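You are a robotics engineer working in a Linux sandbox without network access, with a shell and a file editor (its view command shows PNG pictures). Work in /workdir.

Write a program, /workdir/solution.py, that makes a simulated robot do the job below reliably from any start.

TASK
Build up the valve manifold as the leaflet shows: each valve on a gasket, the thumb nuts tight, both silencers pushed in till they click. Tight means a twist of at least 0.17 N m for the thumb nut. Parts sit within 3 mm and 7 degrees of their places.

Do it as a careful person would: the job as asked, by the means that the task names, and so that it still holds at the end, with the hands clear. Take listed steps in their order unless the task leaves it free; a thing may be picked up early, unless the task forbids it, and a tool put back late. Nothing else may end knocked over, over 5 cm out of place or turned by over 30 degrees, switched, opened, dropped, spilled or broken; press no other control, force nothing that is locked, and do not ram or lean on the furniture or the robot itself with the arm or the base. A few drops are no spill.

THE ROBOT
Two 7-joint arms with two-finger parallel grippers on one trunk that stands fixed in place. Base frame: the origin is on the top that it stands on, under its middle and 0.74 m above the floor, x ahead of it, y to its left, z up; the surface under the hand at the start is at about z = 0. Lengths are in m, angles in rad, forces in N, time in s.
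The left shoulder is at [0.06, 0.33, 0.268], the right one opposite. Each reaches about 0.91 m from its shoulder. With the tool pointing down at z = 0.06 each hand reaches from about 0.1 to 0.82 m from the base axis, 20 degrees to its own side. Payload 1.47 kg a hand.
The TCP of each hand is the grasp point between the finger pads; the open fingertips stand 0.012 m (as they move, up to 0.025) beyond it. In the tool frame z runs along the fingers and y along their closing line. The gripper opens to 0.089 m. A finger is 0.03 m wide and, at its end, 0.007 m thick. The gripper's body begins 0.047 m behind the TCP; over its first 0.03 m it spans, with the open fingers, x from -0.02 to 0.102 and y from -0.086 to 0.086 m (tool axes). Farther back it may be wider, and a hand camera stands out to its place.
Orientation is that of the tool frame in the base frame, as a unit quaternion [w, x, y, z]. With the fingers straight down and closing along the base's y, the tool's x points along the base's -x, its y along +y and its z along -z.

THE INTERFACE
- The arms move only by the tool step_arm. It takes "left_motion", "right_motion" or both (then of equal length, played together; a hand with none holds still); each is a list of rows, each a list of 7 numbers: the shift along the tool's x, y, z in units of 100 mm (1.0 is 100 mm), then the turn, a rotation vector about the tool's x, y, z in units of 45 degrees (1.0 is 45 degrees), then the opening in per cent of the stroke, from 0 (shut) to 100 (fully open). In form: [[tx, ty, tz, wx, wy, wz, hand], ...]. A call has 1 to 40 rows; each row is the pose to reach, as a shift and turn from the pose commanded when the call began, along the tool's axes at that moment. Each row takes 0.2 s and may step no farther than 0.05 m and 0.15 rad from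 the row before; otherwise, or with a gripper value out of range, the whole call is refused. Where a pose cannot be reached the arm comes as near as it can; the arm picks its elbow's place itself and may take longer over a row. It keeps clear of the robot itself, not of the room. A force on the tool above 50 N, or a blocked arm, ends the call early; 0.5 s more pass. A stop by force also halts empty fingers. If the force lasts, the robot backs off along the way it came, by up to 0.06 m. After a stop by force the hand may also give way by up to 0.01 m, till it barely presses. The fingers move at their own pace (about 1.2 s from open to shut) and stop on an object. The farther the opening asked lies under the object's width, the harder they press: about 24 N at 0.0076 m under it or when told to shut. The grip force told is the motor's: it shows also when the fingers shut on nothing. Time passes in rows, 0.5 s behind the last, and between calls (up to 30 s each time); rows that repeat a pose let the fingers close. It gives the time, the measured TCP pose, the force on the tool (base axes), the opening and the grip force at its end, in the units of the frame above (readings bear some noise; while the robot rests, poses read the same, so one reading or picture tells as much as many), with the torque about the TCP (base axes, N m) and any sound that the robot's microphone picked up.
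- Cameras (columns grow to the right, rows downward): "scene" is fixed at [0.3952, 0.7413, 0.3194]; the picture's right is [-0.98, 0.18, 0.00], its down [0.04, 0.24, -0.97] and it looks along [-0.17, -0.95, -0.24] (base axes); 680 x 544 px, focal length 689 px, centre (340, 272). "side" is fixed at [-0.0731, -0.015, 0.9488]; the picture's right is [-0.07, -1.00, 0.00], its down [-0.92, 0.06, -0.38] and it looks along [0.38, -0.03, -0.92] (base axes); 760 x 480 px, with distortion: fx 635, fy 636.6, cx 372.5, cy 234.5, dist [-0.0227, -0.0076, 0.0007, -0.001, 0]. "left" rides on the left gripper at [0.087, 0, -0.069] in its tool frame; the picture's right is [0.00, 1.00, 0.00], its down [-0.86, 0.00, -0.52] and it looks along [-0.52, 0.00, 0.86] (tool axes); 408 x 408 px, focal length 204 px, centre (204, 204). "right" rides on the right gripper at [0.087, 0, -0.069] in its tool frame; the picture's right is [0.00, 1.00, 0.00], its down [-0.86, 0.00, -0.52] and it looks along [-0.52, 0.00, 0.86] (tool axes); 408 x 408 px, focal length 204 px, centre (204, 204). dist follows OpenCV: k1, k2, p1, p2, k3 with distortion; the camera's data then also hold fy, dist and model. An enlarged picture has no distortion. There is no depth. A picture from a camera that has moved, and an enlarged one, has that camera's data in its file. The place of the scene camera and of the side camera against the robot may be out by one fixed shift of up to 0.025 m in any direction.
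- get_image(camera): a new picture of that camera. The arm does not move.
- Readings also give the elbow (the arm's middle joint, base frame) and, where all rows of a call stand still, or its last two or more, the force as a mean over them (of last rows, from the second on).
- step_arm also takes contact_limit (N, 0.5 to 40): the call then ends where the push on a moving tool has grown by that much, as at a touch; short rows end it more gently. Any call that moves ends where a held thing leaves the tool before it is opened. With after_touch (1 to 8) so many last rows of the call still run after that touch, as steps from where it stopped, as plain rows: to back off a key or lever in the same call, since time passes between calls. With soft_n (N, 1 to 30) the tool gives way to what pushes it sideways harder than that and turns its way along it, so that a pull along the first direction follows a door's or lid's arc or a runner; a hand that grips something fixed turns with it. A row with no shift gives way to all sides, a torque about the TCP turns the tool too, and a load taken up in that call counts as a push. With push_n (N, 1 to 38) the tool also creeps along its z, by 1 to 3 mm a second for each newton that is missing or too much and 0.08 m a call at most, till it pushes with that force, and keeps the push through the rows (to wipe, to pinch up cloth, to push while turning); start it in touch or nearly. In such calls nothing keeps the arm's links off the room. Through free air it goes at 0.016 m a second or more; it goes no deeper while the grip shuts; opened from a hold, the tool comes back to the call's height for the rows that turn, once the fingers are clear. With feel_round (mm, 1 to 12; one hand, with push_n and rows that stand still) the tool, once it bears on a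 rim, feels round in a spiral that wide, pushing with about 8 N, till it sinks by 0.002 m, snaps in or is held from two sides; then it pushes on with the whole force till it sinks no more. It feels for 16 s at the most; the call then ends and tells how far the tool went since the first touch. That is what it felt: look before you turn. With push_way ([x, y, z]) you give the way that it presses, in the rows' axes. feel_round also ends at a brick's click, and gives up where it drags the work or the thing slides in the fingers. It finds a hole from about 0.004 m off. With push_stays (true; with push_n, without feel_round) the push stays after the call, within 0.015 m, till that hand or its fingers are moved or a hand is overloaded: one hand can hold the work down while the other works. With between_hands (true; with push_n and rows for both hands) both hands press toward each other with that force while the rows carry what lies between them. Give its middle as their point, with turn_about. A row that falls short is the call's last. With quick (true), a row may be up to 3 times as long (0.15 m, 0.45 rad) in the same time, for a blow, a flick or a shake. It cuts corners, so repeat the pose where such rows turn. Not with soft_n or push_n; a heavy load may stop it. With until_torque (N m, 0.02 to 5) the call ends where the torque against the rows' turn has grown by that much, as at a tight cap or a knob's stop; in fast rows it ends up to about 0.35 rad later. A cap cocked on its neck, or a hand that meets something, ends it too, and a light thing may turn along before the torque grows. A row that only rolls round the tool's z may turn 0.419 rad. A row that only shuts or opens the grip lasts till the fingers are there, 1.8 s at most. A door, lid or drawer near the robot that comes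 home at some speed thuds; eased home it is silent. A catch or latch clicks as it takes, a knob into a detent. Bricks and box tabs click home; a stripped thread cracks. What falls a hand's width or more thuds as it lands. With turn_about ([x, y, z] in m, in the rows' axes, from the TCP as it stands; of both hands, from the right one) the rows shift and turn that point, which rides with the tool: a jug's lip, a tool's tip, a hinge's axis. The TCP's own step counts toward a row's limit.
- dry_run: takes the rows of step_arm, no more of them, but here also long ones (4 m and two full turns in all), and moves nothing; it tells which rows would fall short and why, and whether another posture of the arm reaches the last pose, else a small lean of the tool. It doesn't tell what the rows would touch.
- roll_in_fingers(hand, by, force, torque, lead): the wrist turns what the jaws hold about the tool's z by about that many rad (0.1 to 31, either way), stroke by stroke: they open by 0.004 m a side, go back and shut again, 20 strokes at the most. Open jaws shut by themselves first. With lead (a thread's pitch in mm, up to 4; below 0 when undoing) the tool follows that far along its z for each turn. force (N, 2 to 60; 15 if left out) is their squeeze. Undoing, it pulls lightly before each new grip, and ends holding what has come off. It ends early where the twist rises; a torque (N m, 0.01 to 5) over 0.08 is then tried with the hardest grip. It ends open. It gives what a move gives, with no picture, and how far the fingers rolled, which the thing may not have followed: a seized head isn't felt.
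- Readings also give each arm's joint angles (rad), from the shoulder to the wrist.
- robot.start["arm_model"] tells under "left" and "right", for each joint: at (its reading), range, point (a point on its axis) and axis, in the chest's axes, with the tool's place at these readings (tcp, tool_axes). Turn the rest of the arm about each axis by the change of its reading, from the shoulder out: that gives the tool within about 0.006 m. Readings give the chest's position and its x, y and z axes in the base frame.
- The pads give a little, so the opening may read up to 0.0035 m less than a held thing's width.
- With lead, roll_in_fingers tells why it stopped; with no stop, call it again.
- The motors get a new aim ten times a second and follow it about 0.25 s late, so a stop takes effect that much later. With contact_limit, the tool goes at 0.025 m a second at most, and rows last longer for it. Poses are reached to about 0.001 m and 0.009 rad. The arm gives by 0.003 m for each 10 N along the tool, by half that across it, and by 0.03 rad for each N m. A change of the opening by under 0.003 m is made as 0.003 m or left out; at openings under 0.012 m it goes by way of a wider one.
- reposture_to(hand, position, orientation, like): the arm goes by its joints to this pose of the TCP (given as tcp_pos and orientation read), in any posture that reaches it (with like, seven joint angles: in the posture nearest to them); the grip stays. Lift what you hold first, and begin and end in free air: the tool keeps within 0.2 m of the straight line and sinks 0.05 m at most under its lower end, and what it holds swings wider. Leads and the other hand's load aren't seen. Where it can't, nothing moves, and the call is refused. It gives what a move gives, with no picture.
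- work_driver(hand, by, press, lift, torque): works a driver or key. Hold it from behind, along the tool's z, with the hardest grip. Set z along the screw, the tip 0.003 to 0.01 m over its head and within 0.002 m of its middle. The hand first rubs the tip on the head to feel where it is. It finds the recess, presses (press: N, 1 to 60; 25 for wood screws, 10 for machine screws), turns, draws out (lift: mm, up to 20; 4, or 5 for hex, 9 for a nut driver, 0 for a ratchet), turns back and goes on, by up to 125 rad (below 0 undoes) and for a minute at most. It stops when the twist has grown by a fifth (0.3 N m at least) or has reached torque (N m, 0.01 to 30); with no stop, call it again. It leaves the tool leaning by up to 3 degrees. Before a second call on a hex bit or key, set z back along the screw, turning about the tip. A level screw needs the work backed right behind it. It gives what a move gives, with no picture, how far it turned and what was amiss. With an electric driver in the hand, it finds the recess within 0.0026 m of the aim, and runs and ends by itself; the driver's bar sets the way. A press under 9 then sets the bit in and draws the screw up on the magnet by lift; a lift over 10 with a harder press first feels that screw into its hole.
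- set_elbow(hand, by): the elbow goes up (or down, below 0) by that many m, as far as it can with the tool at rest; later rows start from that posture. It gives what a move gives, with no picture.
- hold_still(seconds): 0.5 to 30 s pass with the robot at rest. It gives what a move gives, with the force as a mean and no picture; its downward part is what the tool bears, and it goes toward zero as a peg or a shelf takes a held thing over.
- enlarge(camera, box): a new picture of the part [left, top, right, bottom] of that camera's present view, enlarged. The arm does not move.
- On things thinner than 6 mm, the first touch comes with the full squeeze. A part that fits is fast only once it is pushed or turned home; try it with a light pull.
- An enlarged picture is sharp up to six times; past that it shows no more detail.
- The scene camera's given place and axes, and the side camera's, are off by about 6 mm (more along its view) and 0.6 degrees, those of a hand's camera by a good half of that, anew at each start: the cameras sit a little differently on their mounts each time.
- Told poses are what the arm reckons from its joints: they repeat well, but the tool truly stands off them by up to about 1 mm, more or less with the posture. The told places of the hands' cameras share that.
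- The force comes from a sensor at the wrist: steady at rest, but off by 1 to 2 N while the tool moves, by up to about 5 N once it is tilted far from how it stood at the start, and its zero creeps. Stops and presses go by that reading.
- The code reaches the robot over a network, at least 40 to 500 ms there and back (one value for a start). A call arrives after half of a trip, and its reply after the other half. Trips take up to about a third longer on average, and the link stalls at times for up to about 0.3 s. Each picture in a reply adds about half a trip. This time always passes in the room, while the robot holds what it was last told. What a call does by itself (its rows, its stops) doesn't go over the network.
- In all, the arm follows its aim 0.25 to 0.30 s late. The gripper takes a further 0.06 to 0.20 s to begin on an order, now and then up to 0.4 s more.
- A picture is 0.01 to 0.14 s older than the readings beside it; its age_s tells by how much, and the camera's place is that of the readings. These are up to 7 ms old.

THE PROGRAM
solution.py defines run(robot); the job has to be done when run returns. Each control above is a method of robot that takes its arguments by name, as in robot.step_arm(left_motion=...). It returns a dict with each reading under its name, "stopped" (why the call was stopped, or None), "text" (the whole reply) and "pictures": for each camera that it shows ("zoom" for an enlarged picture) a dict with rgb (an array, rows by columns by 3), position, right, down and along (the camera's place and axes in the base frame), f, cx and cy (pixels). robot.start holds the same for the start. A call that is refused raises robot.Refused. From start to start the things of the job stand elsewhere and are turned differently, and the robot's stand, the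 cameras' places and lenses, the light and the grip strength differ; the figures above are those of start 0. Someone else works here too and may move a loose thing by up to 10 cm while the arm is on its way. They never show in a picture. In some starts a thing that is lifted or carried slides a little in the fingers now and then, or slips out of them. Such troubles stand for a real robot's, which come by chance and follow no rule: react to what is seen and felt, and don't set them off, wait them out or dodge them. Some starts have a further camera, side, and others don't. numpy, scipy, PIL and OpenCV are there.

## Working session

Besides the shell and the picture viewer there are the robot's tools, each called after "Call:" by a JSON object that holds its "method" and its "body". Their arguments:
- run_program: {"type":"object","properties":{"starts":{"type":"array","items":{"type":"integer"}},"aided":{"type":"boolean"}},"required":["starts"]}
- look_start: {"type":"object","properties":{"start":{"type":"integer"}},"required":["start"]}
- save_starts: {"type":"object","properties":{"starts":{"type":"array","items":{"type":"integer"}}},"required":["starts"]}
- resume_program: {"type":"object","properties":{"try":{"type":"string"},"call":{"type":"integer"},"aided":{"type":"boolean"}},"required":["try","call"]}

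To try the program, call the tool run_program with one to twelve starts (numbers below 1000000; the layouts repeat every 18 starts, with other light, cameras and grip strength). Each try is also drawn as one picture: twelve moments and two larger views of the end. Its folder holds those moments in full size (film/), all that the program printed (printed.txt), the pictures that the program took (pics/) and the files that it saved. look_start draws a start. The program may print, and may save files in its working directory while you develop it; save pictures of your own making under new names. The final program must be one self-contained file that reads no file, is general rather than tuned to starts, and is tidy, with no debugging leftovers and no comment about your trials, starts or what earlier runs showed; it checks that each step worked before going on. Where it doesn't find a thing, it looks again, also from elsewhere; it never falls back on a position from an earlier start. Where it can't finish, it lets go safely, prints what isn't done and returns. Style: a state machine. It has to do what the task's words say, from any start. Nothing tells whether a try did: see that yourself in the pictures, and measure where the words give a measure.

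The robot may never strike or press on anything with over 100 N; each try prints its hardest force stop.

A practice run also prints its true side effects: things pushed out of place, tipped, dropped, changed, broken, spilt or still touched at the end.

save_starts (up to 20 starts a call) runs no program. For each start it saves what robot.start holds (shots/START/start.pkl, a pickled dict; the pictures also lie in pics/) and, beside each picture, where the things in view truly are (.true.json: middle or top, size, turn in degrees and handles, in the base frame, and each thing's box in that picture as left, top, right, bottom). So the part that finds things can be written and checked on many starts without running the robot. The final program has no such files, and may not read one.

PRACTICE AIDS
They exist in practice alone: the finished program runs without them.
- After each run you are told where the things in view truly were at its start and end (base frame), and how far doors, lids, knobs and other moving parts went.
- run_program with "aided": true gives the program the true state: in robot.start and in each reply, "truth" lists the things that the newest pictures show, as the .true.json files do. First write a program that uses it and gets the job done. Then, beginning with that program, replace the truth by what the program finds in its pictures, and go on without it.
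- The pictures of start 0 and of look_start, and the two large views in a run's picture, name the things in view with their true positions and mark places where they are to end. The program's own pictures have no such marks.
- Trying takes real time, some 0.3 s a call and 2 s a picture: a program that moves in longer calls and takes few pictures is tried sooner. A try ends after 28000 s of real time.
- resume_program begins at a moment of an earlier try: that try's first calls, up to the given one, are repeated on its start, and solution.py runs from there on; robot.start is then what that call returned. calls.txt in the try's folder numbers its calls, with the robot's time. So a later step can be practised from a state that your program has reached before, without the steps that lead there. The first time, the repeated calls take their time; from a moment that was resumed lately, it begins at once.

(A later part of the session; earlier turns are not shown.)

```bash
cd /workdir && cat src/a_core.py
```

```text
"""Builds the valve manifold: gaskets, valves, thumb nuts, silencers.

Each hand calibrates its camera on the port pattern of the manifold. Parts are
found by colour and shape, measured by fitting edge models to enlarged
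pictures (where they lie, in the fingers and in place), and seated by feel.
"""
import heapq
import itertools
from dataclasses import dataclass, field
from enum import Enum, auto
from functools import cache, cached_property
from typing import Callable

import cv2
import numpy as np
from scipy.optimize import least_squares
from scipy.spatial import cKDTree
from scipy.spatial.transform import Rotation

MM = 1e-3
DEG = np.pi / 180


class Trouble(Exception):
    """A step did not work out."""


class OutOfReach(Trouble):
    """The arm reaches none of the poses that would do."""


# ------------------------------------------------------------------ poses (4 x 4)

def pose(rotation=np.eye(3), position=(0, 0, 0)):
    T = np.eye(4)
    T[:3, :3], T[:3, 3] = rotation, position
    return T


def shift(x=0.0, y=0.0, z=0.0):
    return pose(position=(x, y, z))


def turn(x=0.0, y=0.0, z=0.0):
    return pose(Rotation.from_rotvec([x, y, z]).as_matrix())


def nudge(v):
    """The pose of a shift v[:3] and a rotation vector v[3:]."""
    return pose(Rotation.from_rotvec(v[3:6]).as_matrix(), v[:3])


def as_vector(T):
    return np.r_[T[:3, 3], Rotation.from_matrix(T[:3, :3]).as_rotvec()]


def inv(T):
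    return pose(T[:3, :3].T, -T[:3, :3].T @ T[:3, 3])


def place(T, points):
    return np.asarray(points, float) @ T[:3, :3].T + T[:3, 3]


def wrap(angle):
    return (angle + np.pi) % (2 * np.pi) - np.pi


def unit(v):
    return v / (np.linalg.norm(v, axis=-1, keepdims=True) + 1e-12)


def flat(x, y, z, yaw=0.0):
    return shift(x, y, z) @ turn(z=yaw)


def alike(A, B):
    way = as_vector(inv(A) @ B)
    return np.linalg.norm(way[:3]) < 8 * MM and np.linalg.norm(way[3:]) < 0.4


def raised(T, by):
    return shift(z=by) @ T


DOWN = turn(y=np.pi)


def tool_pose(position, yaw=0.0, tilt=0.0):
    """Fingers down, looking along yaw; a tilt above 0 brings the camera over the fingers."""
    return flat(*position, yaw) @ DOWN @ turn(y=tilt)


# ------------------------------------------------------------------ the gripper

STROKE = 0.0889
FINGER_HALF_WIDTH = 15 * MM
LENS_F, LENS_SIZE = 204.3, 408
ELBOW_ROOM = 0.45  # farther out to its side, an elbow may meet the wall
PARKING, HUB = (0.32, 0.44, 0.28), (0.33, 0.12, 0.2)  # y toward the hand's own side
LENS_MOUNT = pose(np.array([[0, -0.855, -0.5186], [1, 0, 0], [0, -0.5186, 0.855]]), (0.087, 0, -0.07))


def tool_yaw(T):
    return np.arctan2(-T[0, 1], T[1, 1])


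def tool_tilt(T):
    return np.arctan2(T[2, 0], -T[2, 2])


def eye_of(tool):
    return (tool @ LENS_MOUNT)[:3, 3]


def looking_at(point, distance, yaw, tilt):
    """The tool pose whose camera looks straight at the point."""
    T = tool_pose((0, 0, 0), yaw, tilt)
    return shift(*(point - place(T @ LENS_MOUNT, (0, 0, distance)))) @ T


def fingertip(opening):
    """How far the fingertips stand beyond the TCP; they swing on 55 mm links."""
    return np.sqrt(0.055 ** 2 - (0.0355 - (STROKE - opening) / 2) ** 2) - 0.030


def finger_boxes(opening):
    """The fingers as boxes: (low corner, high corner) in the tool frame."""
    inner, tip, half, boxes = opening / 2, fingertip(opening), FINGER_HALF_WIDTH, []
    for side in (-1, 1):
        for thick, low, high in ((0.008, tip - 0.008, tip), (0.012, tip - 0.04, tip - 0.008),
                                 (0.022, tip - 0.05, tip - 0.04), (0.038, -0.05, tip - 0.05)):
            y = sorted((side * inner, side * (inner + thick)))
            boxes.append(((-half, y[0], low), (half, y[1], high)))
    return boxes


def body_boxes(opening):
    """The gripper's body, its camera and the wrist."""
    half = max(opening / 2 + 0.042, 0.06)
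    return [((-0.02, -half, -0.2), (0.045, half, -0.047)), ((0, -0.04, -0.15), (0.105, 0.04, -0.047)),
            ((-0.06, -0.06, -0.32), (0.06, 0.06, -0.1))]


def lowest(tool, boxes):
    return place(tool, [corner for box in boxes for corner in itertools.product(*zip(*box))])[:, 2].min()


def gap_to(points, boxes):
    """How near the points come to the boxes; below 0 for a point within one."""
    low, high = np.transpose(boxes, (1, 0, 2))
    points = points[np.all((points > low.min(0) - 0.01) & (points < high.max(0) + 0.01), 1), None]
    beyond = np.maximum(low - points, points - high)
    return (np.linalg.norm(np.maximum(beyond, 0), axis=2) + np.minimum(beyond.max(2), 0)).min(initial=1)


def clearance(tool, opening, obstacles, floor=0.0):
    """How near the hand comes to the table and the obstacles (points). The fingers may touch what is no higher than floor."""
    local, body = place(inv(tool), obstacles), body_boxes(opening)
    return min(gap_to(local[obstacles[:, 2] > floor + 1.5 * MM], finger_boxes(opening)),
               gap_to(local, body) - 4 * MM, lowest(tool, body) - 4 * MM)


# ------------------------------------------------------------------ the arm

class Arm:
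    """The joints of one arm. Along straight lines its elbow wanders, so long moves go to a posture worked out here."""

    def __init__(self, model, chest, side):
        self.chest, self.side, self.zero = chest, side, np.array(model["at"])
        self.points, self.axes = np.array(model["point"]), unit(np.array(model["axis"]))
        self.low, self.high = np.array(model["range"]).T
        self.tool = pose(np.array(model["tool_axes"]).T, model["tcp"])

    def forward(self, joints):
        """The tool's pose, and a point and the axis of each joint."""
        T, points, axes = self.chest, [], []
        turns = Rotation.from_rotvec(self.axes * (joints - self.zero)[:, None]).as_matrix()
        for point, axis, rotation in zip(self.points, self.axes, turns):
            points.append(place(T, point))
            axes.append(T[:3, :3] @ axis)
            T = T @ pose(rotation, point - rotation @ point)
        return T @ self.tool, np.array(points), np.array(axes)

    def solve(self, target, joints):
        """From these joints on, those that reach the pose with the third one kept as it is; or None."""
        ease = np.array([1, 1, 0, 1, 1, 1, 3])
        for _ in range(30):
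            T, points, axes = self.forward(joints)
            error = np.r_[target[:3, 3] - T[:3, 3], 0.25 * as_vector(target @ inv(T))[3:]]
            if np.linalg.norm(error) < 0.5 * MM:
                return joints
            slopes = np.c_[np.cross(axes, T[:3, 3] - points), 0.25 * axes] * ease[:, None]
            joints = joints + ease * (slopes @ np.linalg.solve(slopes.T @ slopes + (1e-5 + 0.5 * error @ error) * np.eye(6), error))
        return None

    def elbow_out(self, joints):
        return self.side * self.forward(joints)[1][3, 1]

    def strain(self, joints):
        """The cost of how near this posture is to the limits of the arm and how far its elbow leans."""
        if joints is None:
            return np.inf
        shoulder, elbow, wrist = self.forward(joints)[1][[1, 3, 5]]
        aside = abs(unit(np.cross(wrist - shoulder, (0, 0, 1))) @ (elbow - shoulder))
        margins = np.r_[np.minimum(joints - self.low, self.high - joints), joints[1] + 1.3, joints[3] - 0.4,
                        3 * (ELBOW_ROOM - self.side * elbow[1]), 3 * (0.22 - aside)]
        if margins.min() < 0.03:
            return np.inf
        return 30 * np.sum(np.maximum(0.25 - margins, 0) ** 2) + aside / 0.1 + abs(joints[6]) / 6

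    def posture(self, first, then):
        """The easiest posture in the first pose from which the arm can go straight on to the other, as (strain, joints)."""
        x, y, _ = first[:3, 3] - place(self.chest, self.points[0])
        best = np.inf, None
        for swivel in (0, 0.5, -0.5, 1, -1, 1.5, -1.5):
            if abs(swivel) >= best[0]:
                break
            joints = self.solve(first, np.array([-self.side * np.arctan2(y, x) - swivel, -0.2, swivel, 2.3, 0, 1.2, 0]))
            if joints is not None:
                joints[6] = wrap(joints[6])
                strain = abs(swivel) / 2 + max(self.strain(joints), self.strain(self.solve(then, joints)))
                best = min(best, (strain, joints), key=lambda pair: pair[0])
        return best


# ------------------------------------------------------------------ pictures

def behind(points, eye, low, high, margin):
    """Which points a block, grown by margin, hides from the eye."""
    rays = points - eye + 1e-12
    a, b = (np.subtract(low, margin) - eye) / rays, (np.add(high, margin) - eye) / rays
    enter, leave = np.minimum(a, b).max(-1), np.maximum(a, b).min(-1)
    return (enter < leave) & (enter < 1) & (leave > 0)


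def hidden(points, eye, screens):
    """Which points the screens, blocks given as (frame, corners), hide from the eye."""
    return np.any([behind(place(inv(T), points), place(inv(T), eye), *box, 0.5 * MM) for T, box in screens], 0)


class View:
    """One picture of a hand camera, with the corrected place of that camera."""

    def __init__(self, picture, correction, tool, opening):
        self.rgb = picture["rgb"].astype(np.float32)
        self.f, self.centre = picture["f"], np.array([picture["cx"], picture["cy"]])
        axes = Rotation.from_matrix(np.stack([picture["right"], picture["down"], picture["along"]], 1))
        self.told = pose(axes.as_matrix(), picture["position"])
        self.camera = self.told @ correction
        self.screens = [(tool, box) for box in finger_boxes(opening) + body_boxes(STROKE)[:1]]

    @property
    def eye(self):
        return self.camera[:3, 3]

    def depth(self, points):
        return (np.asarray(points) - self.eye) @ self.camera[:3, 2]

    def project(self, points):
        local = place(inv(self.camera), points)
        return self.centre + self.f * local[..., :2] / np.maximum(local[..., 2:], 1e-3)

    def on_level(self, pixels, z):
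        """Where the rays of these pixels meet the level z."""
        xy = (np.asarray(pixels, float) - self.centre) / self.f
        rays = np.concatenate([xy, np.ones_like(xy[..., :1])], -1) @ self.camera[:3, :3].T
        return self.eye + rays * (z - self.eye[2]) / np.minimum(rays[..., 2:], -0.05)

    def sees(self, points):
        """Which points are in the picture and not behind the gripper or another screen."""
        pixels = self.project(points)
        within = np.all((pixels > 2) & (pixels < np.array(self.rgb.shape[1::-1]) - 2), -1)
        return within & (self.depth(points) > 0.01) & ~hidden(points, self.eye, self.screens)

    def at(self, pixels, image=None):
        """The values of the picture, or of an image of its size, at these pixels."""
        image = self.rgb if image is None else image
        grid = (np.asarray(pixels) - 0.5).astype(np.float32)
        rows = grid.reshape(-1, grid.shape[-2], 2)
        values = cv2.remap(image, rows[..., 0], rows[..., 1], cv2.INTER_LINEAR, borderMode=cv2.BORDER_REPLICATE)
        return values.reshape(grid.shape[:-1] + image.shape[2:])


class Hand:
    """One arm with its gripper and camera. Moves are given as poses in the base frame."""

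    def __init__(self, robot, name, readings, room):
        self.robot, self.name, self.readings, self.room = robot, name, readings, room
        self.side = 1 if name == "left" else -1
        chest = pose(np.transpose(readings["chest axes"]), readings["chest position"])
        self.arm = Arm(readings["arm_model"][name], chest, self.side)
        self.out_of_reach = []        # poses that the arm turned out not to reach
        self.correction = np.eye(4)   # of the camera's told place
        self.manifold = None          # as this hand's camera and joints measure it
        self.load = None              # the part in the fingers, with its pose in the tool frame
        self.opening = self.width
        self.resync()

    def reading(self, what):
        return self.readings[f"{self.name}_{what}"]

    @property
    def tcp(self):
        w, x, y, z = self.reading("orientation")
        return pose(Rotation.from_quat([x, y, z, w]).as_matrix(), self.reading("tcp_pos"))

    @property
    def width(self):
        return self.reading("grip_width")

    @property
    def joints(self):
        return np.array(self.reading("joint angles"))

    def call(self, control, **arguments):
        try:
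            reply = getattr(self.robot, control)(**arguments)
        except self.robot.Refused as refusal:
            raise Trouble(f"{control} was refused: {refusal}") from None
        self.readings.update({key: value for key, value in reply.items() if key != "pictures"})
        return reply

    def resync(self, sure=True):
        """After a call that moves the commanded pose by itself, it is taken from the readings; a push leaves it some mm beyond them."""
        self.aim, self.samples = self.tcp, int(sure)

    def rows_to(self, targets, step, spin):
        """Rows along straight lines through the targets, as poses."""
        poses, last = [], self.aim
        for target in targets:
            way = as_vector(inv(last) @ target)
            count = int(max(np.linalg.norm(way[:3]) / step, np.linalg.norm(way[3:]) / spin) + 0.999)
            poses += [last @ nudge(way * (i + 1) / count) for i in range(count)]
            last = target
        return poses or [last]

    def row(self, target):
        way = as_vector(inv(self.aim) @ target)
        return [*(way[:3] * 10), *(way[3:] / (np.pi / 4)), float(np.clip(100 * self.opening / STROKE, 0, 100))]

    def play(self, poses, **options):
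        """Plays the poses as rows. Gives the reply of the last call made."""
        for first in range(0, len(poses), 40):
            part = poses[first:first + 40]
            reply = self.call("step_arm", **{f"{self.name}_motion": [self.row(T) for T in part]}, **options)
            if reply["stopped"] or "push_n" in options:
                self.resync(sure=bool(reply["stopped"]))
                break
            self.aim = part[-1]
        return reply

    def go(self, *targets, step=0.04, spin=0.14, settle=2):
        """Moves through free air."""
        poses = self.rows_to(targets, step, spin)
        reply = self.play(poses + poses[-1:] * settle)
        if reply["stopped"]:
            raise Trouble(f"the {self.name} hand was stopped: {reply['stopped']}")
        error = as_vector(inv(self.aim) @ self.tcp)
        if np.linalg.norm(error[:3]) > (6 if self.samples else 12) * MM or np.linalg.norm(error[3:]) > 3 * DEG:
            self.resync()
            raise Trouble(f"the {self.name} hand fell short of its pose")
        if settle or not self.samples:  # The joints stop in small steps around the commanded pose, so the readings' mean tells it.
            self.samples = min(self.samples + 1, 6)
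            self.aim = self.aim @ nudge(error / self.samples)

    def headroom(self, T):
        """How far above all parts the hand and its load are in this pose."""
        load = place(T, self.load.points)[:, 2].min() if self.load else 1
        return min(lowest(T, finger_boxes(self.opening) + body_boxes(self.opening)), load) - self.room.clear_height

    def lifted(self, T, more=0.0):
        return raised(T, max(0.0, more - self.headroom(T)))

    def strain(self, target):
        """The cost of travelling to the target; endless if the arm doesn't reach it."""
        if any(alike(target, T) for T in self.out_of_reach):
            return np.inf
        return self.arm.posture(self.lifted(target), target)[0]

    def swings_clear(self, start, end):
        """Whether the way through the joints from one posture to the other keeps hand and elbow off the room."""
        for joints in np.linspace(start, end, 15)[1:-1]:
            T = self.arm.forward(joints)[0]
            if (self.headroom(T) < -10 * MM or clearance(T, self.opening, self.room.fixed) < 0
                    or self.arm.elbow_out(joints) > max(ELBOW_ROOM + 0.02, self.arm.elbow_out(start))):
                return False
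        return True

    def swing_over(self, target):
        """Goes up, and through the joints to above the target. Tells whether it found a way."""
        for more in np.arange(0, 0.2, 0.025):
            start, end = self.lifted(self.aim, more), self.lifted(target, more)
            first, last = self.arm.solve(start, self.joints), self.arm.posture(end, target)[1]
            if first is not None and last is not None and self.swings_clear(first, last):
                break
        else:
            return False
        self.go(start, settle=0)
        qx, qy, qz, qw = Rotation.from_matrix(end[:3, :3]).as_quat()
        try:
            reply = self.call("reposture_to", hand=self.name, position=list(end[:3, 3]), orientation=[qw, qx, qy, qz], like=list(last))
        except Trouble:
            return False
        self.resync()
        if reply["stopped"]:
            raise Trouble(f"the {self.name} hand was stopped: {reply['stopped']}")
        return True

    def travel(self, target, above=0.0, settle=2):
        """Goes across all parts and comes down to above the target. Tells whether the arm reaches the target."""
        hub = tool_pose(np.multiply(HUB, (1, self.side, 1)), self.side * np.pi)
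        detours = [], [hub], [shift(*(hub - target)[:3, 3] / 2) @ target]  # a long swing may need more room than there is at the target
        if self.strain(target) < np.inf and any(all(map(self.swing_over, [*stops, target])) for stops in detours):
            if "fall short" not in self.call("dry_run", **{f"{self.name}_motion": [self.row(target)]})["text"]:
                self.go(raised(target, above), settle=settle)
                return True
        self.out_of_reach.append(target)
        return False

    def reach(self, options, above=0.0, settle=2):
        """Travels to the cheapest of the options, which are (costs, target, ...), and gives it without its costs.

        The costs may be lazy: they are worked out one by one, as long as their option may be the cheapest.
        """
        queue = [(0.0, number, itertools.chain(costs, map(self.strain, option[:1])), option) for number, (costs, *option) in enumerate(options)]
        while queue and queue[0][0] < np.inf:
            total, number, costs, option = heapq.heappop(queue)
            cost = next(costs, None)
            if cost is not None:
                heapq.heappush(queue, (total + cost, number, costs, option))
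            elif self.travel(option[0], above, settle):
                return option
        raise OutOfReach(f"the {self.name} arm reaches none of the poses that would do")

    def park(self):
        self.out_of_reach.clear()
        self.reach([([], tool_pose(np.multiply(PARKING, (1, self.side, 1)), self.side * yaw * DEG)) for yaw in (90, 45, 135)], settle=0)

    def feel(self, target, force, step=2 * MM):
        """Moves toward the target until the push has grown by force. Tells whether it touched."""
        return bool(self.play(self.rows_to([target], step, 0.05), contact_limit=force)["stopped"])

    def grip(self, opening):
        self.opening = opening
        self.play([self.aim])

    def look(self, point=None, radius=None):
        """A picture of the hand's camera, enlarged to a ball around the point if one is given."""
        if point is None:
            picture = self.call("get_image", camera=self.name)["pictures"][self.name]
        else:
            x, y, z = place(inv(self.tcp @ LENS_MOUNT @ self.correction), point)
            z = max(z, 0.02)
            half = int(np.clip(LENS_F * radius * np.hypot(z, np.hypot(x, y)) / z ** 2, LENS_SIZE / 12, LENS_SIZE / 2))
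            u, v = (int(np.clip(LENS_SIZE / 2 + LENS_F * c / z, half, LENS_SIZE - half)) for c in (x, y))
            picture = self.call("enlarge", camera=self.name, box=[u - half, v - half, u + half, v + half])["pictures"]["zoom"]
        return View(picture, self.correction, self.tcp, self.width)


# ------------------------------------------------------------------ edge models

def edges(points, along, across, sign):
    """Edge samples as rows: point, direction of the edge, way to its dark side, 1 if that side is known."""
    points = np.asarray(points, float)
    return np.c_[points, np.broadcast_to(along, points.shape), np.broadcast_to(across, points.shape), np.full(len(points), sign)]


def ring(x, y, z, radius, dark=None, count=16, arc=(0, 2 * np.pi)):
    """A level circle, in mm; dark is "in", "out" or None."""
    a = arc[0] + (np.arange(count) + 0.5) / count * (arc[1] - arc[0])
    out = np.c_[np.cos(a), np.sin(a), np.zeros(count)]
    return edges((np.array([x, y, z]) + radius * out) * MM, np.cross([0, 0, 1], out), -out if dark == "in" else out, dark is not None)


def line(start, end, dark=(0, 0, 0), spacing=2.5):
    """A straight edge, in mm; dark is the way to its dark side."""
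    start, end = np.array(start, float), np.array(end, float)
    count = max(2, int(np.linalg.norm(end - start) / spacing))
    points = start + (end - start) * ((np.arange(count) + 0.5) / count)[:, None]
    return edges(points * MM, unit(end - start), dark, any(dark))


def frame(x0, x1, y, z, dark=1):
    """A level rectangle, in mm, dark outside (1), inside (-1) or either (0)."""
    return np.vstack([line((x0, -y, z), (x1, -y, z), (0, -dark, 0)), line((x0, y, z), (x1, y, z), (0, dark, 0)),
                      line((x0, -y, z), (x0, y, z), (-dark, 0, 0)), line((x1, -y, z), (x1, y, z), (dark, 0, 0))])


def edge_normals(view, samples, T):
    """The samples' pixels, the directions of their edges in the picture and the ways to their dark sides."""
    points = place(T, samples[:, :3])
    pixels = view.project(points)
    along = unit(view.project(points + 1e-4 * samples[:, 3:6] @ T[:3, :3].T) - pixels)
    across = view.project(points + 1e-4 * samples[:, 6:9] @ T[:3, :3].T) - pixels
    normals = along[:, ::-1] * [1, -1]
    return pixels, along, normals * np.where(np.sum(normals * across, 1) < 0, -1, 1)[:, None]


def find_edges(view, channel, samples, T, reach):
    """Seeks each visible sample's edge across its image. Gives samples, normals, pixels found and contrasts."""
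    samples = samples[view.sees(place(T, samples[:, :3]))]
    if not len(samples):
        return samples, np.zeros((0, 2)), np.zeros((0, 2)), np.zeros(0)
    pixels, along, normals = edge_normals(view, samples, T)
    span = max(reach * view.f / view.depth(T[:3, 3]), 2.5)
    offsets = np.linspace(-span, span, 25)
    gap = max(1.0, span / 12)
    smooth = cv2.GaussianBlur(view.rgb, (0, 0), 0.8 * gap)
    probes = pixels[:, None] + offsets[:, None] * normals[:, None]
    drop = sum(view.at(probes - gap * normals[:, None] + k * along[:, None], smooth)
               - view.at(probes + gap * normals[:, None] + k * along[:, None], smooth) for k in (-1.5, 0, 1.5)) / 3
    strength = np.where(samples[:, 9:] > 0, drop @ channel, np.linalg.norm(drop, axis=2) / np.sqrt(3))
    peak = (strength[:, 1:-1] >= strength[:, :-2]) & (strength[:, 1:-1] > strength[:, 2:])
    best = 1 + np.argmax(np.where(peak, strength[:, 1:-1], 0) * (1 - 0.6 * (offsets[1:-1] / span) ** 2), 1)
    rows = np.arange(len(best))
    before, top, after = (strength[rows, best + k] for k in (-1, 0, 1))
    fine = np.clip(0.5 * (before - after) / np.minimum(before - 2 * top + after, -1e-6), -0.5, 0.5)
    found = pixels + (offsets[best] + fine * (offsets[1] - offsets[0]))[:, None] * normals
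    return samples, normals, found, np.where(peak[rows, best - 1], top, 0)


@dataclass
class Fit:
    pose: np.ndarray
    share: float = 0.0  # of the model's visible edge samples that were found
    count: int = 1      # of these samples

    @property
    def merit(self):
        """Of two poses that fit alike, the better one explains more of the picture."""
        return self.count * (self.share - 0.5)


def fit_edges(views, model, channel, guess, slack, reaches=(3, 2, 1, 0.6), faint=3.0):
    """Moves the guessed pose until the model's edges lie on those in the views.

    model gives the edge samples for an eye in the part's frame. slack is how far the guess may be
    out, along (mm) and about (degrees) the part's axes.
    """
    slack = np.array(slack) * np.repeat([MM, DEG], 3) + 1e-7
    v = np.zeros(6)

    def misses(v, matches):
        T = guess @ nudge(v)
        return np.concatenate([np.sum((view.project(place(T, s[:, :3])) - found) * normals, 1)
                               * view.depth(place(T, s[:, :3])) / view.f for view, (s, normals, found, _) in matches])

    for reach in reaches:
        T = guess @ nudge(v)
        matches = [(view, find_edges(view, channel, model(place(inv(T), view.eye)), T, reach * MM)) for view in views]
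        contrast = np.concatenate([match[3] for _, match in matches])
        if np.sum(contrast > faint) < 10:
            return Fit(T)
        trust = np.clip(contrast / faint - 0.7, 0, 1)
        for width in np.array([0.6, 0.3, 0.2, 0.2]) * reach * MM:
            miss = misses(v, matches)
            slopes = np.stack([(misses(v + 1e-5 * e, matches) - miss) / 1e-5 for e in np.eye(6)], 1)
            weights = trust / (1 + (miss / width) ** 2) ** 2 / (2 * width) ** 2
            v = v - np.linalg.solve(slopes.T @ (weights[:, None] * slopes) + np.diag(slack ** -2),
                                    slopes.T @ (weights * miss) + v / slack ** 2)
    pixel = np.concatenate([view.depth(place(T, match[0][:, :3])) / view.f for view, match in matches])
    return Fit(guess @ nudge(v), np.mean((contrast > faint) & (np.abs(misses(v, matches)) < 0.3 * MM + 0.5 * pixel)), len(contrast))


GREY = np.full(3, 1 / 3)
```

```bash
cd /workdir && cat src/d_room.py
```

```text
# ------------------------------------------------------------------ room to move

YELLOW_TRAY_POINTS = np.vstack([frame(-x, x, y, 12)[:, :3] for x, y in ((74.5, 92), (72, 89.5))]
                               + [ring(35, y, z, r)[:, :3] for y in (-30, 30) for z in (14, 22) for r in (4, 8)]
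                               + [ring(-35, y, 11, 2, count=4)[:, :3] for y in (-54, 0, 54)])
GREY_TRAY_POINTS = np.vstack([frame(-50 + rim, 160 - rim, 92 - rim, 13)[:, :3] for rim in (0, 3)]  # about its middle rib
                             + [slab(-25, 25, y - 5, y + 5, 17) for y in (-54, 0, 54)])
ROBOT_POINTS = np.vstack([ring(x, y, z, 48 if y and 10 < z < 190 else 65, count=36)[:, :3] for z in range(10, 340, 15)
                          for x, y in ((60, 330), (60, -330), (20, 0))])  # the arms' columns and the camera stand


class Room:
    """What is known to stand where, as points that a hand has to keep off."""

    def __init__(self):
        self.fixed, self.trays = ROBOT_POINTS, {}
        self.manifold = self.yellow_tray = self.leaflet_foot = None
        self.loose = []
        self.built = []  # with their poses on the manifold

    def furnish(self, manifold):
        """Keeps the hands off what stands around the manifold: the leaflet, the wall and all that is beyond the trays."""
        self.manifold, self.leaflet_foot = manifold, manifold[:3, 3] * (1, 1, 0) + (0.135, 0, 0)
        leaflet = slab(0, 193, -260, 260, 0, 10) @ np.array([[1, 0, 1.4], [0, 1, 0], [0, 0, 0]])
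        beyond_trays = [slab(-285, 215, *sorted((side * near, side * far)), z, 15)
                        for side in (-1, 1) for near, far, z in ((390, 430, 50), (430, 620, 120))]
        wall = grid(range(-285, 215, 20), [-620], range(120, 400, 20))
        self.fixed = np.vstack([ROBOT_POINTS, np.vstack([leaflet, wall, *beyond_trays]) + self.leaflet_foot])

    def note_parts(self, view, parts):
        """The parts found in the view replace those that were known there. On and by the manifold, too much looks like a part."""
        self.loose = [part for part in self.loose if not view.sees(part.points).all()]
        for part in reversed(parts):
            x, y, _ = np.abs(place(inv(self.manifold), part.middle))
            if part.sureness > 0.7 and (x > 0.06 or y > 0.135) and self.may_be_loose(part, 9 * MM):
                self.note_part(part)

    def note_part(self, part):
        self.loose = [part] + self.others(part)

    def note_trays(self, view):
        """The yellow tray shows by its colour, the grey one by the row of gaskets on its ribs."""
        tray = find_tray(view)
        if tray is not None:
            self.yellow_tray, self.trays["yellow"] = tray, place(tray, YELLOW_TRAY_POINTS)
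        row = sorted((part.middle for part in self.loose if part.kind is GASKET), key=lambda middle: middle[1])
        if len(row) == 3 and abs(np.linalg.norm(row[2] - row[0]) - 108 * MM) < 5 * MM:
            (x, y, _), (dx, dy, _) = np.mean(row, 0), row[2] - row[0]
            self.trays["grey"] = place(flat(x, y, 0, np.arctan2(-dx, dy)), GREY_TRAY_POINTS)

    @property
    def clear_height(self):
        """Above this, a hand is clear of the manifold, the trays and all parts."""
        return max([0.1] + [part.points[:, 2].max() + 20 * MM for part in self.loose])

    def others(self, part):
        return [other for other in self.loose if np.linalg.norm((other.middle - part.middle)[:2]) > 12 * MM]

    def obstacles(self, parts):
        on_manifold = np.vstack([MANIFOLD.bulk] + [part.points for part in self.built])
        return np.vstack([self.fixed, place(self.manifold, on_manifold), *self.trays.values()] + [part.points for part in parts])

    @property
    def solids(self):
        """The manifold and what is built on it as boxes in its frame."""
        return [np.multiply(box, MM) for box in (MANIFOLD_BODY, *FITTINGS)] + [(part.points.min(0), part.points.max(0)) for part in self.built]

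    @property
    def screens(self):
        return [(self.manifold, (low + 2 * MM, high - 2 * MM)) for low, high in self.solids]

    def hidden_share(self, part, tool):
        """How much of the part the manifold hides from the camera with the tool in this pose."""
        return np.mean(hidden(part.points, eye_of(tool), self.screens))

    def floor(self, view, pixels, rise):
        """The height of what parts lie on whose middles show at these pixels, rise above it."""
        heights = np.full(len(pixels), TRAY_FLOOR)
        for low, high in self.solids:
            top = self.manifold[2, 3] + high[2]
            over = place(inv(self.manifold), view.on_level(pixels, top + rise))
            heights[np.all((over > low - 2 * MM) & (over < high + 2 * MM), 1, where=[True, True, False]) & (top > heights)] = top
        return heights

    def may_be_loose(self, part, doubt):
        """Not if it is built in, drawn on the leaflet, in a basket, or sunk in something by more than the doubt about its place."""
        x, y, _ = part.middle - self.leaflet_foot
        points = np.vstack([part.points, part.middle])
        gaps = [(place(self.manifold, other.middle) - part.middle)[:2] for other in self.built if other.kind is part.kind]
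        return ((x < 0 or abs(y) > 0.23) and abs(y) < 0.44 and all(np.linalg.norm(gap) > 12 * MM for gap in gaps)
                and min(gap_to(place(inv(self.manifold), points), self.solids), points[:, 2].min()) > -doubt)

    def spare_places(self, kind):
        """Where a part may be set aside, as (cost, place). Round ones may roll, so they go into their tray if they can."""
        places = [(4.0, place(self.manifold, (0, y * MM, 0))) for y in (92, -92)]
        places += [(6.0, spot * (1, 1, 0)) for spot in place(self.manifold, grid([-105], (-120, -60, 0, 60, 120), [0]))]
        if kind.is_round and self.yellow_tray is not None:
            places += [(np.linalg.norm(spot) / 0.1, place(self.yellow_tray, spot + TRAY_FLOOR * Z)) for spot in slab(-40, 40, -60, 60, 0, 12)]
        return places


def crowding(tool, opening, obstacles, floor):
    """Nothing for a gap of 5 mm between hand and obstacles, a little for a narrower one and a lot for an overlap."""
    gap = clearance(tool, opening, obstacles, floor) / MM
    return 3 * max(0.0, 1 - gap / 5) + 10 * max(0.0, 0.5 - gap) if gap > -4 else np.inf


# ------------------------------------------------------------------ grasps
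# A part that doesn't lie as it is built in is gripped with a tilt and put down with the opposite one.

REGRIP_COST = 10


@dataclass(eq=False)
class Grasp:
    """The pads close on the part's grip and reach past it by depth, with gap on either side as they come."""
    part: Part
    grip: Grip
    frame: np.ndarray  # at the grip's point: y is the closing line and z the way in
    tilt: float
    depth: float
    gap: float

    @property
    def width(self):
        return self.grip.width * MM

    @property
    def opening(self):
        return min(self.width + 2 * self.gap, STROKE)

    @cached_property
    def tool(self):
        sine, cosine = abs(np.sin(self.tilt)), np.cos(self.tilt)
        along_tip = min(self.depth / (sine + 1e-9), 2 * FINGER_HALF_WIDTH)
        up_the_sides = (2 * self.depth - along_tip * sine) / cosine
        return self.frame @ turn(y=self.tilt) @ shift(np.copysign(FINGER_HALF_WIDTH - along_tip / 2, self.tilt), 0,
                                                      up_the_sides / 2 - fingertip(self.width))

    @property
    def load(self):
        """The part with its pose in the tool frame."""
        return Part(self.part.kind, inv(self.tool) @ self.part.pose)

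    def backed(self, by):
        return shift(*-by * self.frame[:3, 2]) @ self.tool


def twins(part):
    """The poses that the part may be said to have: a round one is turned about its axis until its y is level."""
    if part.kind.is_round:
        x, y, z = part.pose[2, :3]
        spins = np.arange(0, 180, 15) * DEG if abs(z) > np.cos(12 * DEG) else [0]
        return [part.pose @ turn(z=np.arctan2(y, x) + spin) for spin in spins]
    return [part.pose] + [part.pose @ shift(z=GASKET_THICK) @ turn(x=np.pi)] * (part.kind is GASKET)


def grasps(part):
    """The ways to grip the part, as (cost, grasp)."""
    for T, grip, way in itertools.product(twins(part), part.kind.grips, (1, -1)):
        closing = way * T[:3, :3] @ grip.axis
        if abs(closing[2]) < np.sin(46 * DEG):
            inward = unit(closing[2] * closing - Z)
            frame = pose(np.c_[np.cross(closing, inward), closing, inward], place(T, np.multiply(grip.point, MM)))
            for tilt, depth, gap in itertools.product((0, 12, 24, 35, 45, 55, -12, -24, -30), grip.depths, (5, 3.5, 2.5)):
                yield (grip.cost + abs(tilt) / 15 + (grip.depths[0] - depth) / 3 + 4 * abs(closing[2]),
                       Grasp(Part(part.kind, T), grip, frame, tilt * DEG, depth * MM, gap * MM))


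def awkwardness(tool):
    """The cost of putting something down with the tool in this attitude; endless if that can't be done."""
    tilt = tool_tilt(tool) / DEG
    return max(0.0, abs(tilt) - 35) / 4 if abs(tool[2, 1]) < 0.3 and -50 < tilt < 60 else np.inf


def finger_level(load, width):
    """How low the fingers reach in the frame of the part that they hold."""
    return lowest(inv(load.pose), finger_boxes(width))


def seat_cost(load, width):
    """The cost of building the part in as it is held; endless if that can't be done."""
    spare = (finger_level(load, width) - load.kind.lowest_finger) / MM
    return max(0.0, 4 - spare) + awkwardness(inv(load.pose)) if spare > 0 else np.inf


def rests_in_reach(load):
    """How the held part can be put down, as (cost, its pose with its middle over the origin)."""
    for up, regrips in load.kind.rests:
        rest = upward(up)
        cost = REGRIP_COST * regrips + awkwardness(rest @ inv(load.pose))
        if cost < np.inf:
            yield cost, raised(rest, load.kind.rest_height(rest[:3, :3])) @ shift(*-load.kind.middle)


def onward_cost(grasp, reluctance=0.0):
    """What it costs to bring the part to its seat from this grasp, at once or by setting it aside."""
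    cost = seat_cost(grasp.load, grasp.width)
    if cost < np.inf:
        return cost
    return 8 + reluctance + min((cost for cost, _ in rests_in_reach(grasp.load)), default=np.inf)


def shoves(part, manifold):
    """The ways to push the part with the edge of one finger or of both, as (the tool's pose behind it, the way, the opening)."""
    for yaw in np.arange(0, 360, 15) * DEG:
        heading = shift(*part.middle) @ pose(manifold[:3, :3]) @ turn(z=yaw)
        points = place(inv(heading), part.points)
        back, top = points[:, 0].min() - FINGER_HALF_WIDTH - 5 * MM, points[:, 2].max()
        for (opening, aside), level, facing in itertools.product(((0, 0), (38, 24), (38, -24)), (0, 0.5), (0, np.pi)):
            start = heading @ tool_pose((back, aside * MM, level * top + fingertip(opening * MM)), facing)
            for length in (30, 50, 70, 90):
                yield start, length * MM * heading[:3, 0], opening * MM


def shove_cost(part, way, obstacles):
    """The cost of pushing the part this way, and of how little room it has then; endless if something is in its way.

    A round part may roll on, so it is not sent toward the table's open edge on the robot's side.
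    """
    if part.kind.is_round and unit(way)[0] < -0.3:
        return np.inf
    heading = flat(*part.middle, np.arctan2(way[1], way[0]))
    points, length = place(inv(heading), part.points), np.linalg.norm(way)
    lane = (np.r_[0, points[:, 1].min(), points[:, 2].min() + 2 * MM], points.max(0) + length * X)
    overlap = -gap_to(place(inv(heading), obstacles), [lane]) / MM
    room = cKDTree(obstacles[:, :2]).query((part.points + way)[:, :2])[0].min() / MM
    return length / (30 * MM) + max(0.0, 25 - room) / 2 + 3 * max(0.0, overlap) if overlap < 3 else np.inf
```

```bash
cd /workdir && sed -n 1,290p src/e_job.py
```

```text
# ------------------------------------------------------------------ the job

CALIBRATION_VIEWS = [(0, 25, (0.01, 0, 0.11)), (85, 0, (0, 0, 0.1)), (170, 0, (-0.01, 0, 0.1)), (60, -25, (0, 0, 0.1)),
                     (0, -30, (0, 0, 0.09)), (0, 0, (0, 0.05, 0.09)), (0, 0, (0, -0.05, 0.09))]  # yaw, tilt, place over the manifold
LOOKOUTS = [(0.01, 0.26), (0, 0.08), (-0.08, 0.2), (0.03, 0.38), (0, -0.08), (-0.12, 0), (0.08, 0.2), (0, -0.24),
            (-0.2, 0.15), (-0.13, 0.36), (-0.2, -0.12), (-0.1, -0.26)]  # from the manifold, y toward the hand's side
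LET_GO_HEIGHTS = {NUT: 6.5 * MM, SILENCER: 2 * MM}  # how far above their seats these stand before they are made fast
TIGHT = 0.18  # N m
MOST_TRIES = 14


class State(Enum):
    GET_READY = auto()
    CALIBRATE = auto()
    READ_LEAFLET = auto()
    NEXT_STEP = auto()
    FIND = auto()
    PICK = auto()
    SHOVE = auto()
    SET_ASIDE = auto()
    CARRY = auto()
    LOWER = auto()
    PRESS_HOME = auto()
    SCREW_DOWN = auto()
    TIGHTEN = auto()
    CHECK = auto()
    RECOVER = auto()
    FINISH = auto()
    DONE = auto()


@dataclass(eq=False)
class Step:
    title: str
    hand: Hand
    kind: Kind
    seat: np.ndarray  # the part's pose on the manifold
    fast: bool = False
    tries: int = 0
    misses: int = 0  # grasps that failed in a row
    last_seen: Part = None  # as it was when the fingers last met it
    tried: list = field(default_factory=list)  # the tool poses of its grasps so far

    @cached_property
    def result(self):
        return Part(self.kind, self.seat)


class Job:
    """The state machine: each state is the method of its name and gives the next state."""

    def __init__(self, robot):
        readings = {key: value for key, value in robot.start.items() if key != "pictures"}
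        self.room = Room()
        self.hands = self.left, self.right = [Hand(robot, name, readings, self.room) for name in ("left", "right")]
        self.hand, self.steps = self.right, None
        self.part = self.grasp = self.seat = None
        self.setbacks = 0

    @property
    def step(self):
        return self.steps[0]

    def run(self, state=State.GET_READY):
        while state is not State.DONE:
            try:
                state = getattr(self, state.name.lower())()
            except Trouble as trouble:
                print(f"{state.name}: {trouble}")
                self.setbacks += 1
                state = State.RECOVER if self.setbacks < MOST_TRIES else State.FINISH

    # -------------------------------------------------------------- shared moves

    def take_turn(self, hand):
        if hand is not self.hand:
            self.hand.park()
            self.hand = hand

    def view_of(self, point, distance, radius, tilts=(25, 55)):
        """A picture of the point from above, or None if the arm can't get there."""
        hand = self.hand
        hand.opening = STROKE
        for tilt, yaw in itertools.product(tilts, (60, 20, 100, -20, -60)):
            tool = looking_at(np.array(point), distance, hand.side * yaw * DEG, tilt * DEG)
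            if clearance(tool, STROKE, self.room.fixed) > 0 and hand.travel(tool):
                return hand.look(point, radius)
        return None

    def close_view(self, part):
        centre = (part.points.min(0) + part.points.max(0)) / 2
        return self.hand.look(centre, np.linalg.norm(part.points - centre, axis=1).max() + 12 * MM)

    def load_in_room(self):
        return Part(self.hand.load.kind, self.hand.tcp @ self.hand.load.pose)

    def follow_load(self):
        """Looks how the part sits in the fingers now."""
        hand, part, axis = self.hand, self.load_in_room(), self.grasp.grip.axis
        if abs(hand.width - self.grasp.width) > 4 * MM:
            raise Trouble(f"the {part.kind.name} is no longer in the fingers")
        pivot = shift(*place(hand.load.pose, np.multiply(self.grasp.grip.point, MM)))
        slid = [raised(hand.tcp @ shift(x * MM) @ pivot @ turn(y=angle * DEG) @ inv(pivot) @ hand.load.pose, -z * MM)
                for angle in (0, -9, 9) for x in (0, -3, 3) for z in (0, 3, 6, -3)]
        enough = 0.9 if part.kind is SILENCER else part.kind.good_share  # its long flanks still fit when it has slid
        fit = best_fit([self.close_view(part)], part.kind, slid, np.r_[1.5 - axis, 0.7 + 2.3 * axis], enough, favour=0.1)
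        if fit.share < 0.42:
            raise Trouble(f"the {part.kind.name} doesn't sit in the fingers as it should")
        hand.load = Part(part.kind, inv(hand.tcp) @ fit.pose)

    def let_go(self):
        hand = self.hand
        hand.grip(min(hand.width + 9 * MM, STROKE))
        if hand.load:
            self.step.last_seen, hand.load = self.load_in_room(), None
        hand.go(raised(hand.aim, 40 * MM), step=0.02, settle=0)

    def put_down(self, options):
        tool, = self.hand.reach(options, 15 * MM)
        self.hand.feel(raised(tool, -4 * MM), 5)
        self.let_go()
        self.room.note_part(self.step.last_seen)

    # -------------------------------------------------------------- getting ready

    def get_ready(self):
        for hand in self.hands:
            hand.opening = STROKE
            hand.park()
        return State.CALIBRATE

    def calibrate(self):
        for hand in (self.right, self.left):
            if hand.manifold is None:
                self.take_turn(hand)
                self.calibrate_camera(self.find_manifold())
        self.room.furnish(self.left.manifold)
        return State.READ_LEAFLET

    def find_manifold(self):
        known = [tuple(hand.manifold[:2, 3]) for hand in self.hands if hand.manifold is not None]
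        for x, y in known + list(itertools.product((0.28, 0.37, 0.22), (-0.04, 0.05, -0.13, 0.14, -0.22))):
            view = self.view_of((x, y, MANIFOLD_TOP), 0.25 - 0.01 * (self.setbacks % 3), 0.125)
            sighting = view and sight_ports(view)
            if sighting:
                return sighting[0]
        raise Trouble("the manifold is nowhere to be seen")

    def calibrate_camera(self, rough):
        hand, sightings = self.hand, []
        for yaw, tilt, over in CALIBRATION_VIEWS:
            if hand.travel(tool_pose(place(rough, over), hand.side * yaw * DEG, tilt * DEG)):
                view = hand.look(rough[:3, 3], 0.062)
                sighting = sight_ports(view, rough)
                if sighting:
                    sightings.append((view, *sighting[1:]))
        if len(sightings) < 5:
            raise Trouble(f"the {hand.name} camera saw the ports too seldom")
        correction, manifold, scatter = solve_camera(sightings, rough)
        if scatter > 0.5 * MM:
            raise Trouble(f"the {hand.name} camera's views don't agree")
        hand.correction, hand.manifold = correction, manifold

    def read_leaflet(self):
        for aside in (0, -0.08, 0.08):
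            view = self.view_of(self.room.leaflet_foot + (0.035, aside, 0.053), 0.25, 0.17, tilts=[-12])
            colours = view and valve_order(view, self.room.manifold)
            if colours:
                break
        else:
            raise Trouble("the valves' order can't be read from the leaflet")
        stack = [(self.left, [GASKET] * 3, 0), (self.left, [VALVES[colour] for colour in colours], GASKET_THICK),
                 (self.right, [NUT] * 3, GASKET_THICK + VALVE_HEIGHT)]
        layers = [[Step(f"{kind.name} on station {number}", hand, kind, shift(0, y * MM, z))
                   for number, kind, y in zip((1, 2, 3), kinds, STATIONS)] for hand, kinds, z in stack]
        layers.append([Step(f"silencer in the {side} exhaust", self.right, SILENCER, shift(0, y * MM, -STEM_LENGTH))
                       for side, y in zip(("left", "right"), EXHAUSTS)])
        self.steps = [step for layer in layers for step in layer + layer[:-1]]  # a finished layer is checked once more
        return State.NEXT_STEP

    # -------------------------------------------------------------- fetching a part

    def next_step(self):
        if not self.steps:
            return State.FINISH
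        self.setbacks = 0
        self.step.hand.out_of_reach.clear()
        self.take_turn(self.step.hand)
        return State.CHECK if self.step.result in self.room.built else State.FIND

    def find(self):
        """Seeks the step's part: first where it was last seen, then in its tray, then all round."""
        step, room, last_seen = self.step, self.room, self.step.last_seen
        step.tries, step.last_seen = step.tries + 1, None
        if step.tries > MOST_TRIES:
            return State.FINISH
        if last_seen in room.loose and self.study(Part(step.kind, last_seen.pose)):
            return State.PICK
        if last_seen and any(map(self.study, self.leads(self.overview(last_seen.middle[:2])))):
            return State.PICK
        doubtful = []
        for x, y in LOOKOUTS:
            view = self.overview(room.manifold[:2, 3] + (x, self.hand.side * y))
            while laid_out := [part for part in room.loose if part.kind is step.kind and view in part.views]:
                if self.inspect(laid_out):
                    return State.PICK
            for lead in self.leads(view):
                if lead.sureness < 0.87:
                    doubtful.append(lead)
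                elif self.study(lead):
                    return State.PICK
        if any(map(self.study, sorted(doubtful, key=lambda lead: -lead.sureness))):
            return State.PICK
        raise Trouble(f"no {step.kind.name} is to be seen")

    def overview(self, centre):
        """Looks at the place from above and notes the trays there and the parts that lie as they are laid out. Gives the view or None."""
        room = self.room
        view = self.view_of(np.r_[centre, 0.01], 0.27 - 0.01 * (self.setbacks % 3), 0.14)
        if view:
            room.note_parts(view, survey(view, [kind for kind in KINDS if kind.is_round == self.step.kind.is_round], room.floor))
            room.note_trays(view)
        return view

    def leads(self, view):
        """What in the view may be the step's part, however it has fallen; what is sure and near the middle first."""
        if view is None:
            return []
        room, wanted, centre = self.room, self.step.kind, view.on_level(np.full(2, len(view.rgb) / 2), 0.01)
        known = [part for part in room.loose if part.kind.is_round and part.kind is not wanted and part.sureness > 0.9]
        leads = [part for part in survey(view, [wanted], room.floor, strewn=True)
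                 if room.may_be_loose(part, 9 * MM) and not any(other.covers(part.middle, view) for other in known)]
        return sorted(leads, key=lambda part: np.linalg.norm((part.middle - centre)[:2]) - 0.4 * part.sureness)

    def inspect(self, leads):
        """Measures the handiest of the parts from close by, and studies it if it doesn't fit well. Tells whether it is there."""
        try:
            self.hover(leads, 70 * MM)
        except OutOfReach:
            return self.study(leads[0])
        self.part.views.append(self.close_view(self.part))
        fit = locate(self.part)
        if fit.share < self.part.kind.good_share:
            return self.study(self.part)
        self.part.pose = fit.pose
        return True

    def study(self, part):
        """Measures the part, however it lies, from two opposite sides. Tells whether it is there."""
        hand, room, eyes, obstacles = self.hand, self.room, [], self.room.obstacles([])
        tools = [(tilt / 8 + 50 * abs(aside), tool_pose(part.middle, yaw * DEG, tilt * DEG) @ shift(0, aside, -0.095))
                 for tilt in (0, 50, 70) for aside in (0, -0.06, 0.06) for yaw in range(0, 360, 15)]

        def costs(cost, tool):
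            yield cost
            yield from (100 * max(0.0, 0.174 - np.linalg.norm(eye_of(tool) - eye)) for eye in eyes)
            yield 15 * room.hidden_share(part, tool)
            yield crowding(tool, hand.opening, obstacles, 0)

        room.loose.append(part)
        try:
            for _ in range(2):
                tool, = hand.reach([(costs(cost, tool), tool) for cost, tool in tools])
                eyes.append(eye_of(tool))
                part.views.append(self.close_view(part))
                part.views[-1].screens += room.screens
            fit = locate(part, strewn=True)
        except OutOfReach:
            fit = Fit(part.pose)
        room.loose = [other for other in room.loose if other.kind is not part.kind or other in room.others(part)]
        self.part = Part(part.kind, fit.pose)
        if fit.share < 0.6 or not room.may_be_loose(self.part, 4 * MM):
            return False
        room.note_part(self.part)
        return True

    def hover(self, parts, above):
        """Chooses one of the parts and a grasp for it, and brings the hand over it."""
        def costs(cost, grasp, obstacles):
            yield cost
            yield onward_cost(grasp, 2 * (self.step.tries - 1)) + 8 * sum(alike(grasp.tool, tool) for tool in self.step.tried)
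            yield crowding(grasp.tool, grasp.opening, np.vstack([obstacles, grasp.part.points]), grasp.part.points[:, 2].min())
            if not self.step.kind.is_round and seat_cost(grasp.load, grasp.width) < np.inf:
                (crowded,), tool, _ = next(self.seatings(grasp.load, grasp.width, obstacles))
                yield min(crowded + self.hand.strain(tool), 2 * REGRIP_COST)

        options = []
        for part in parts:
```

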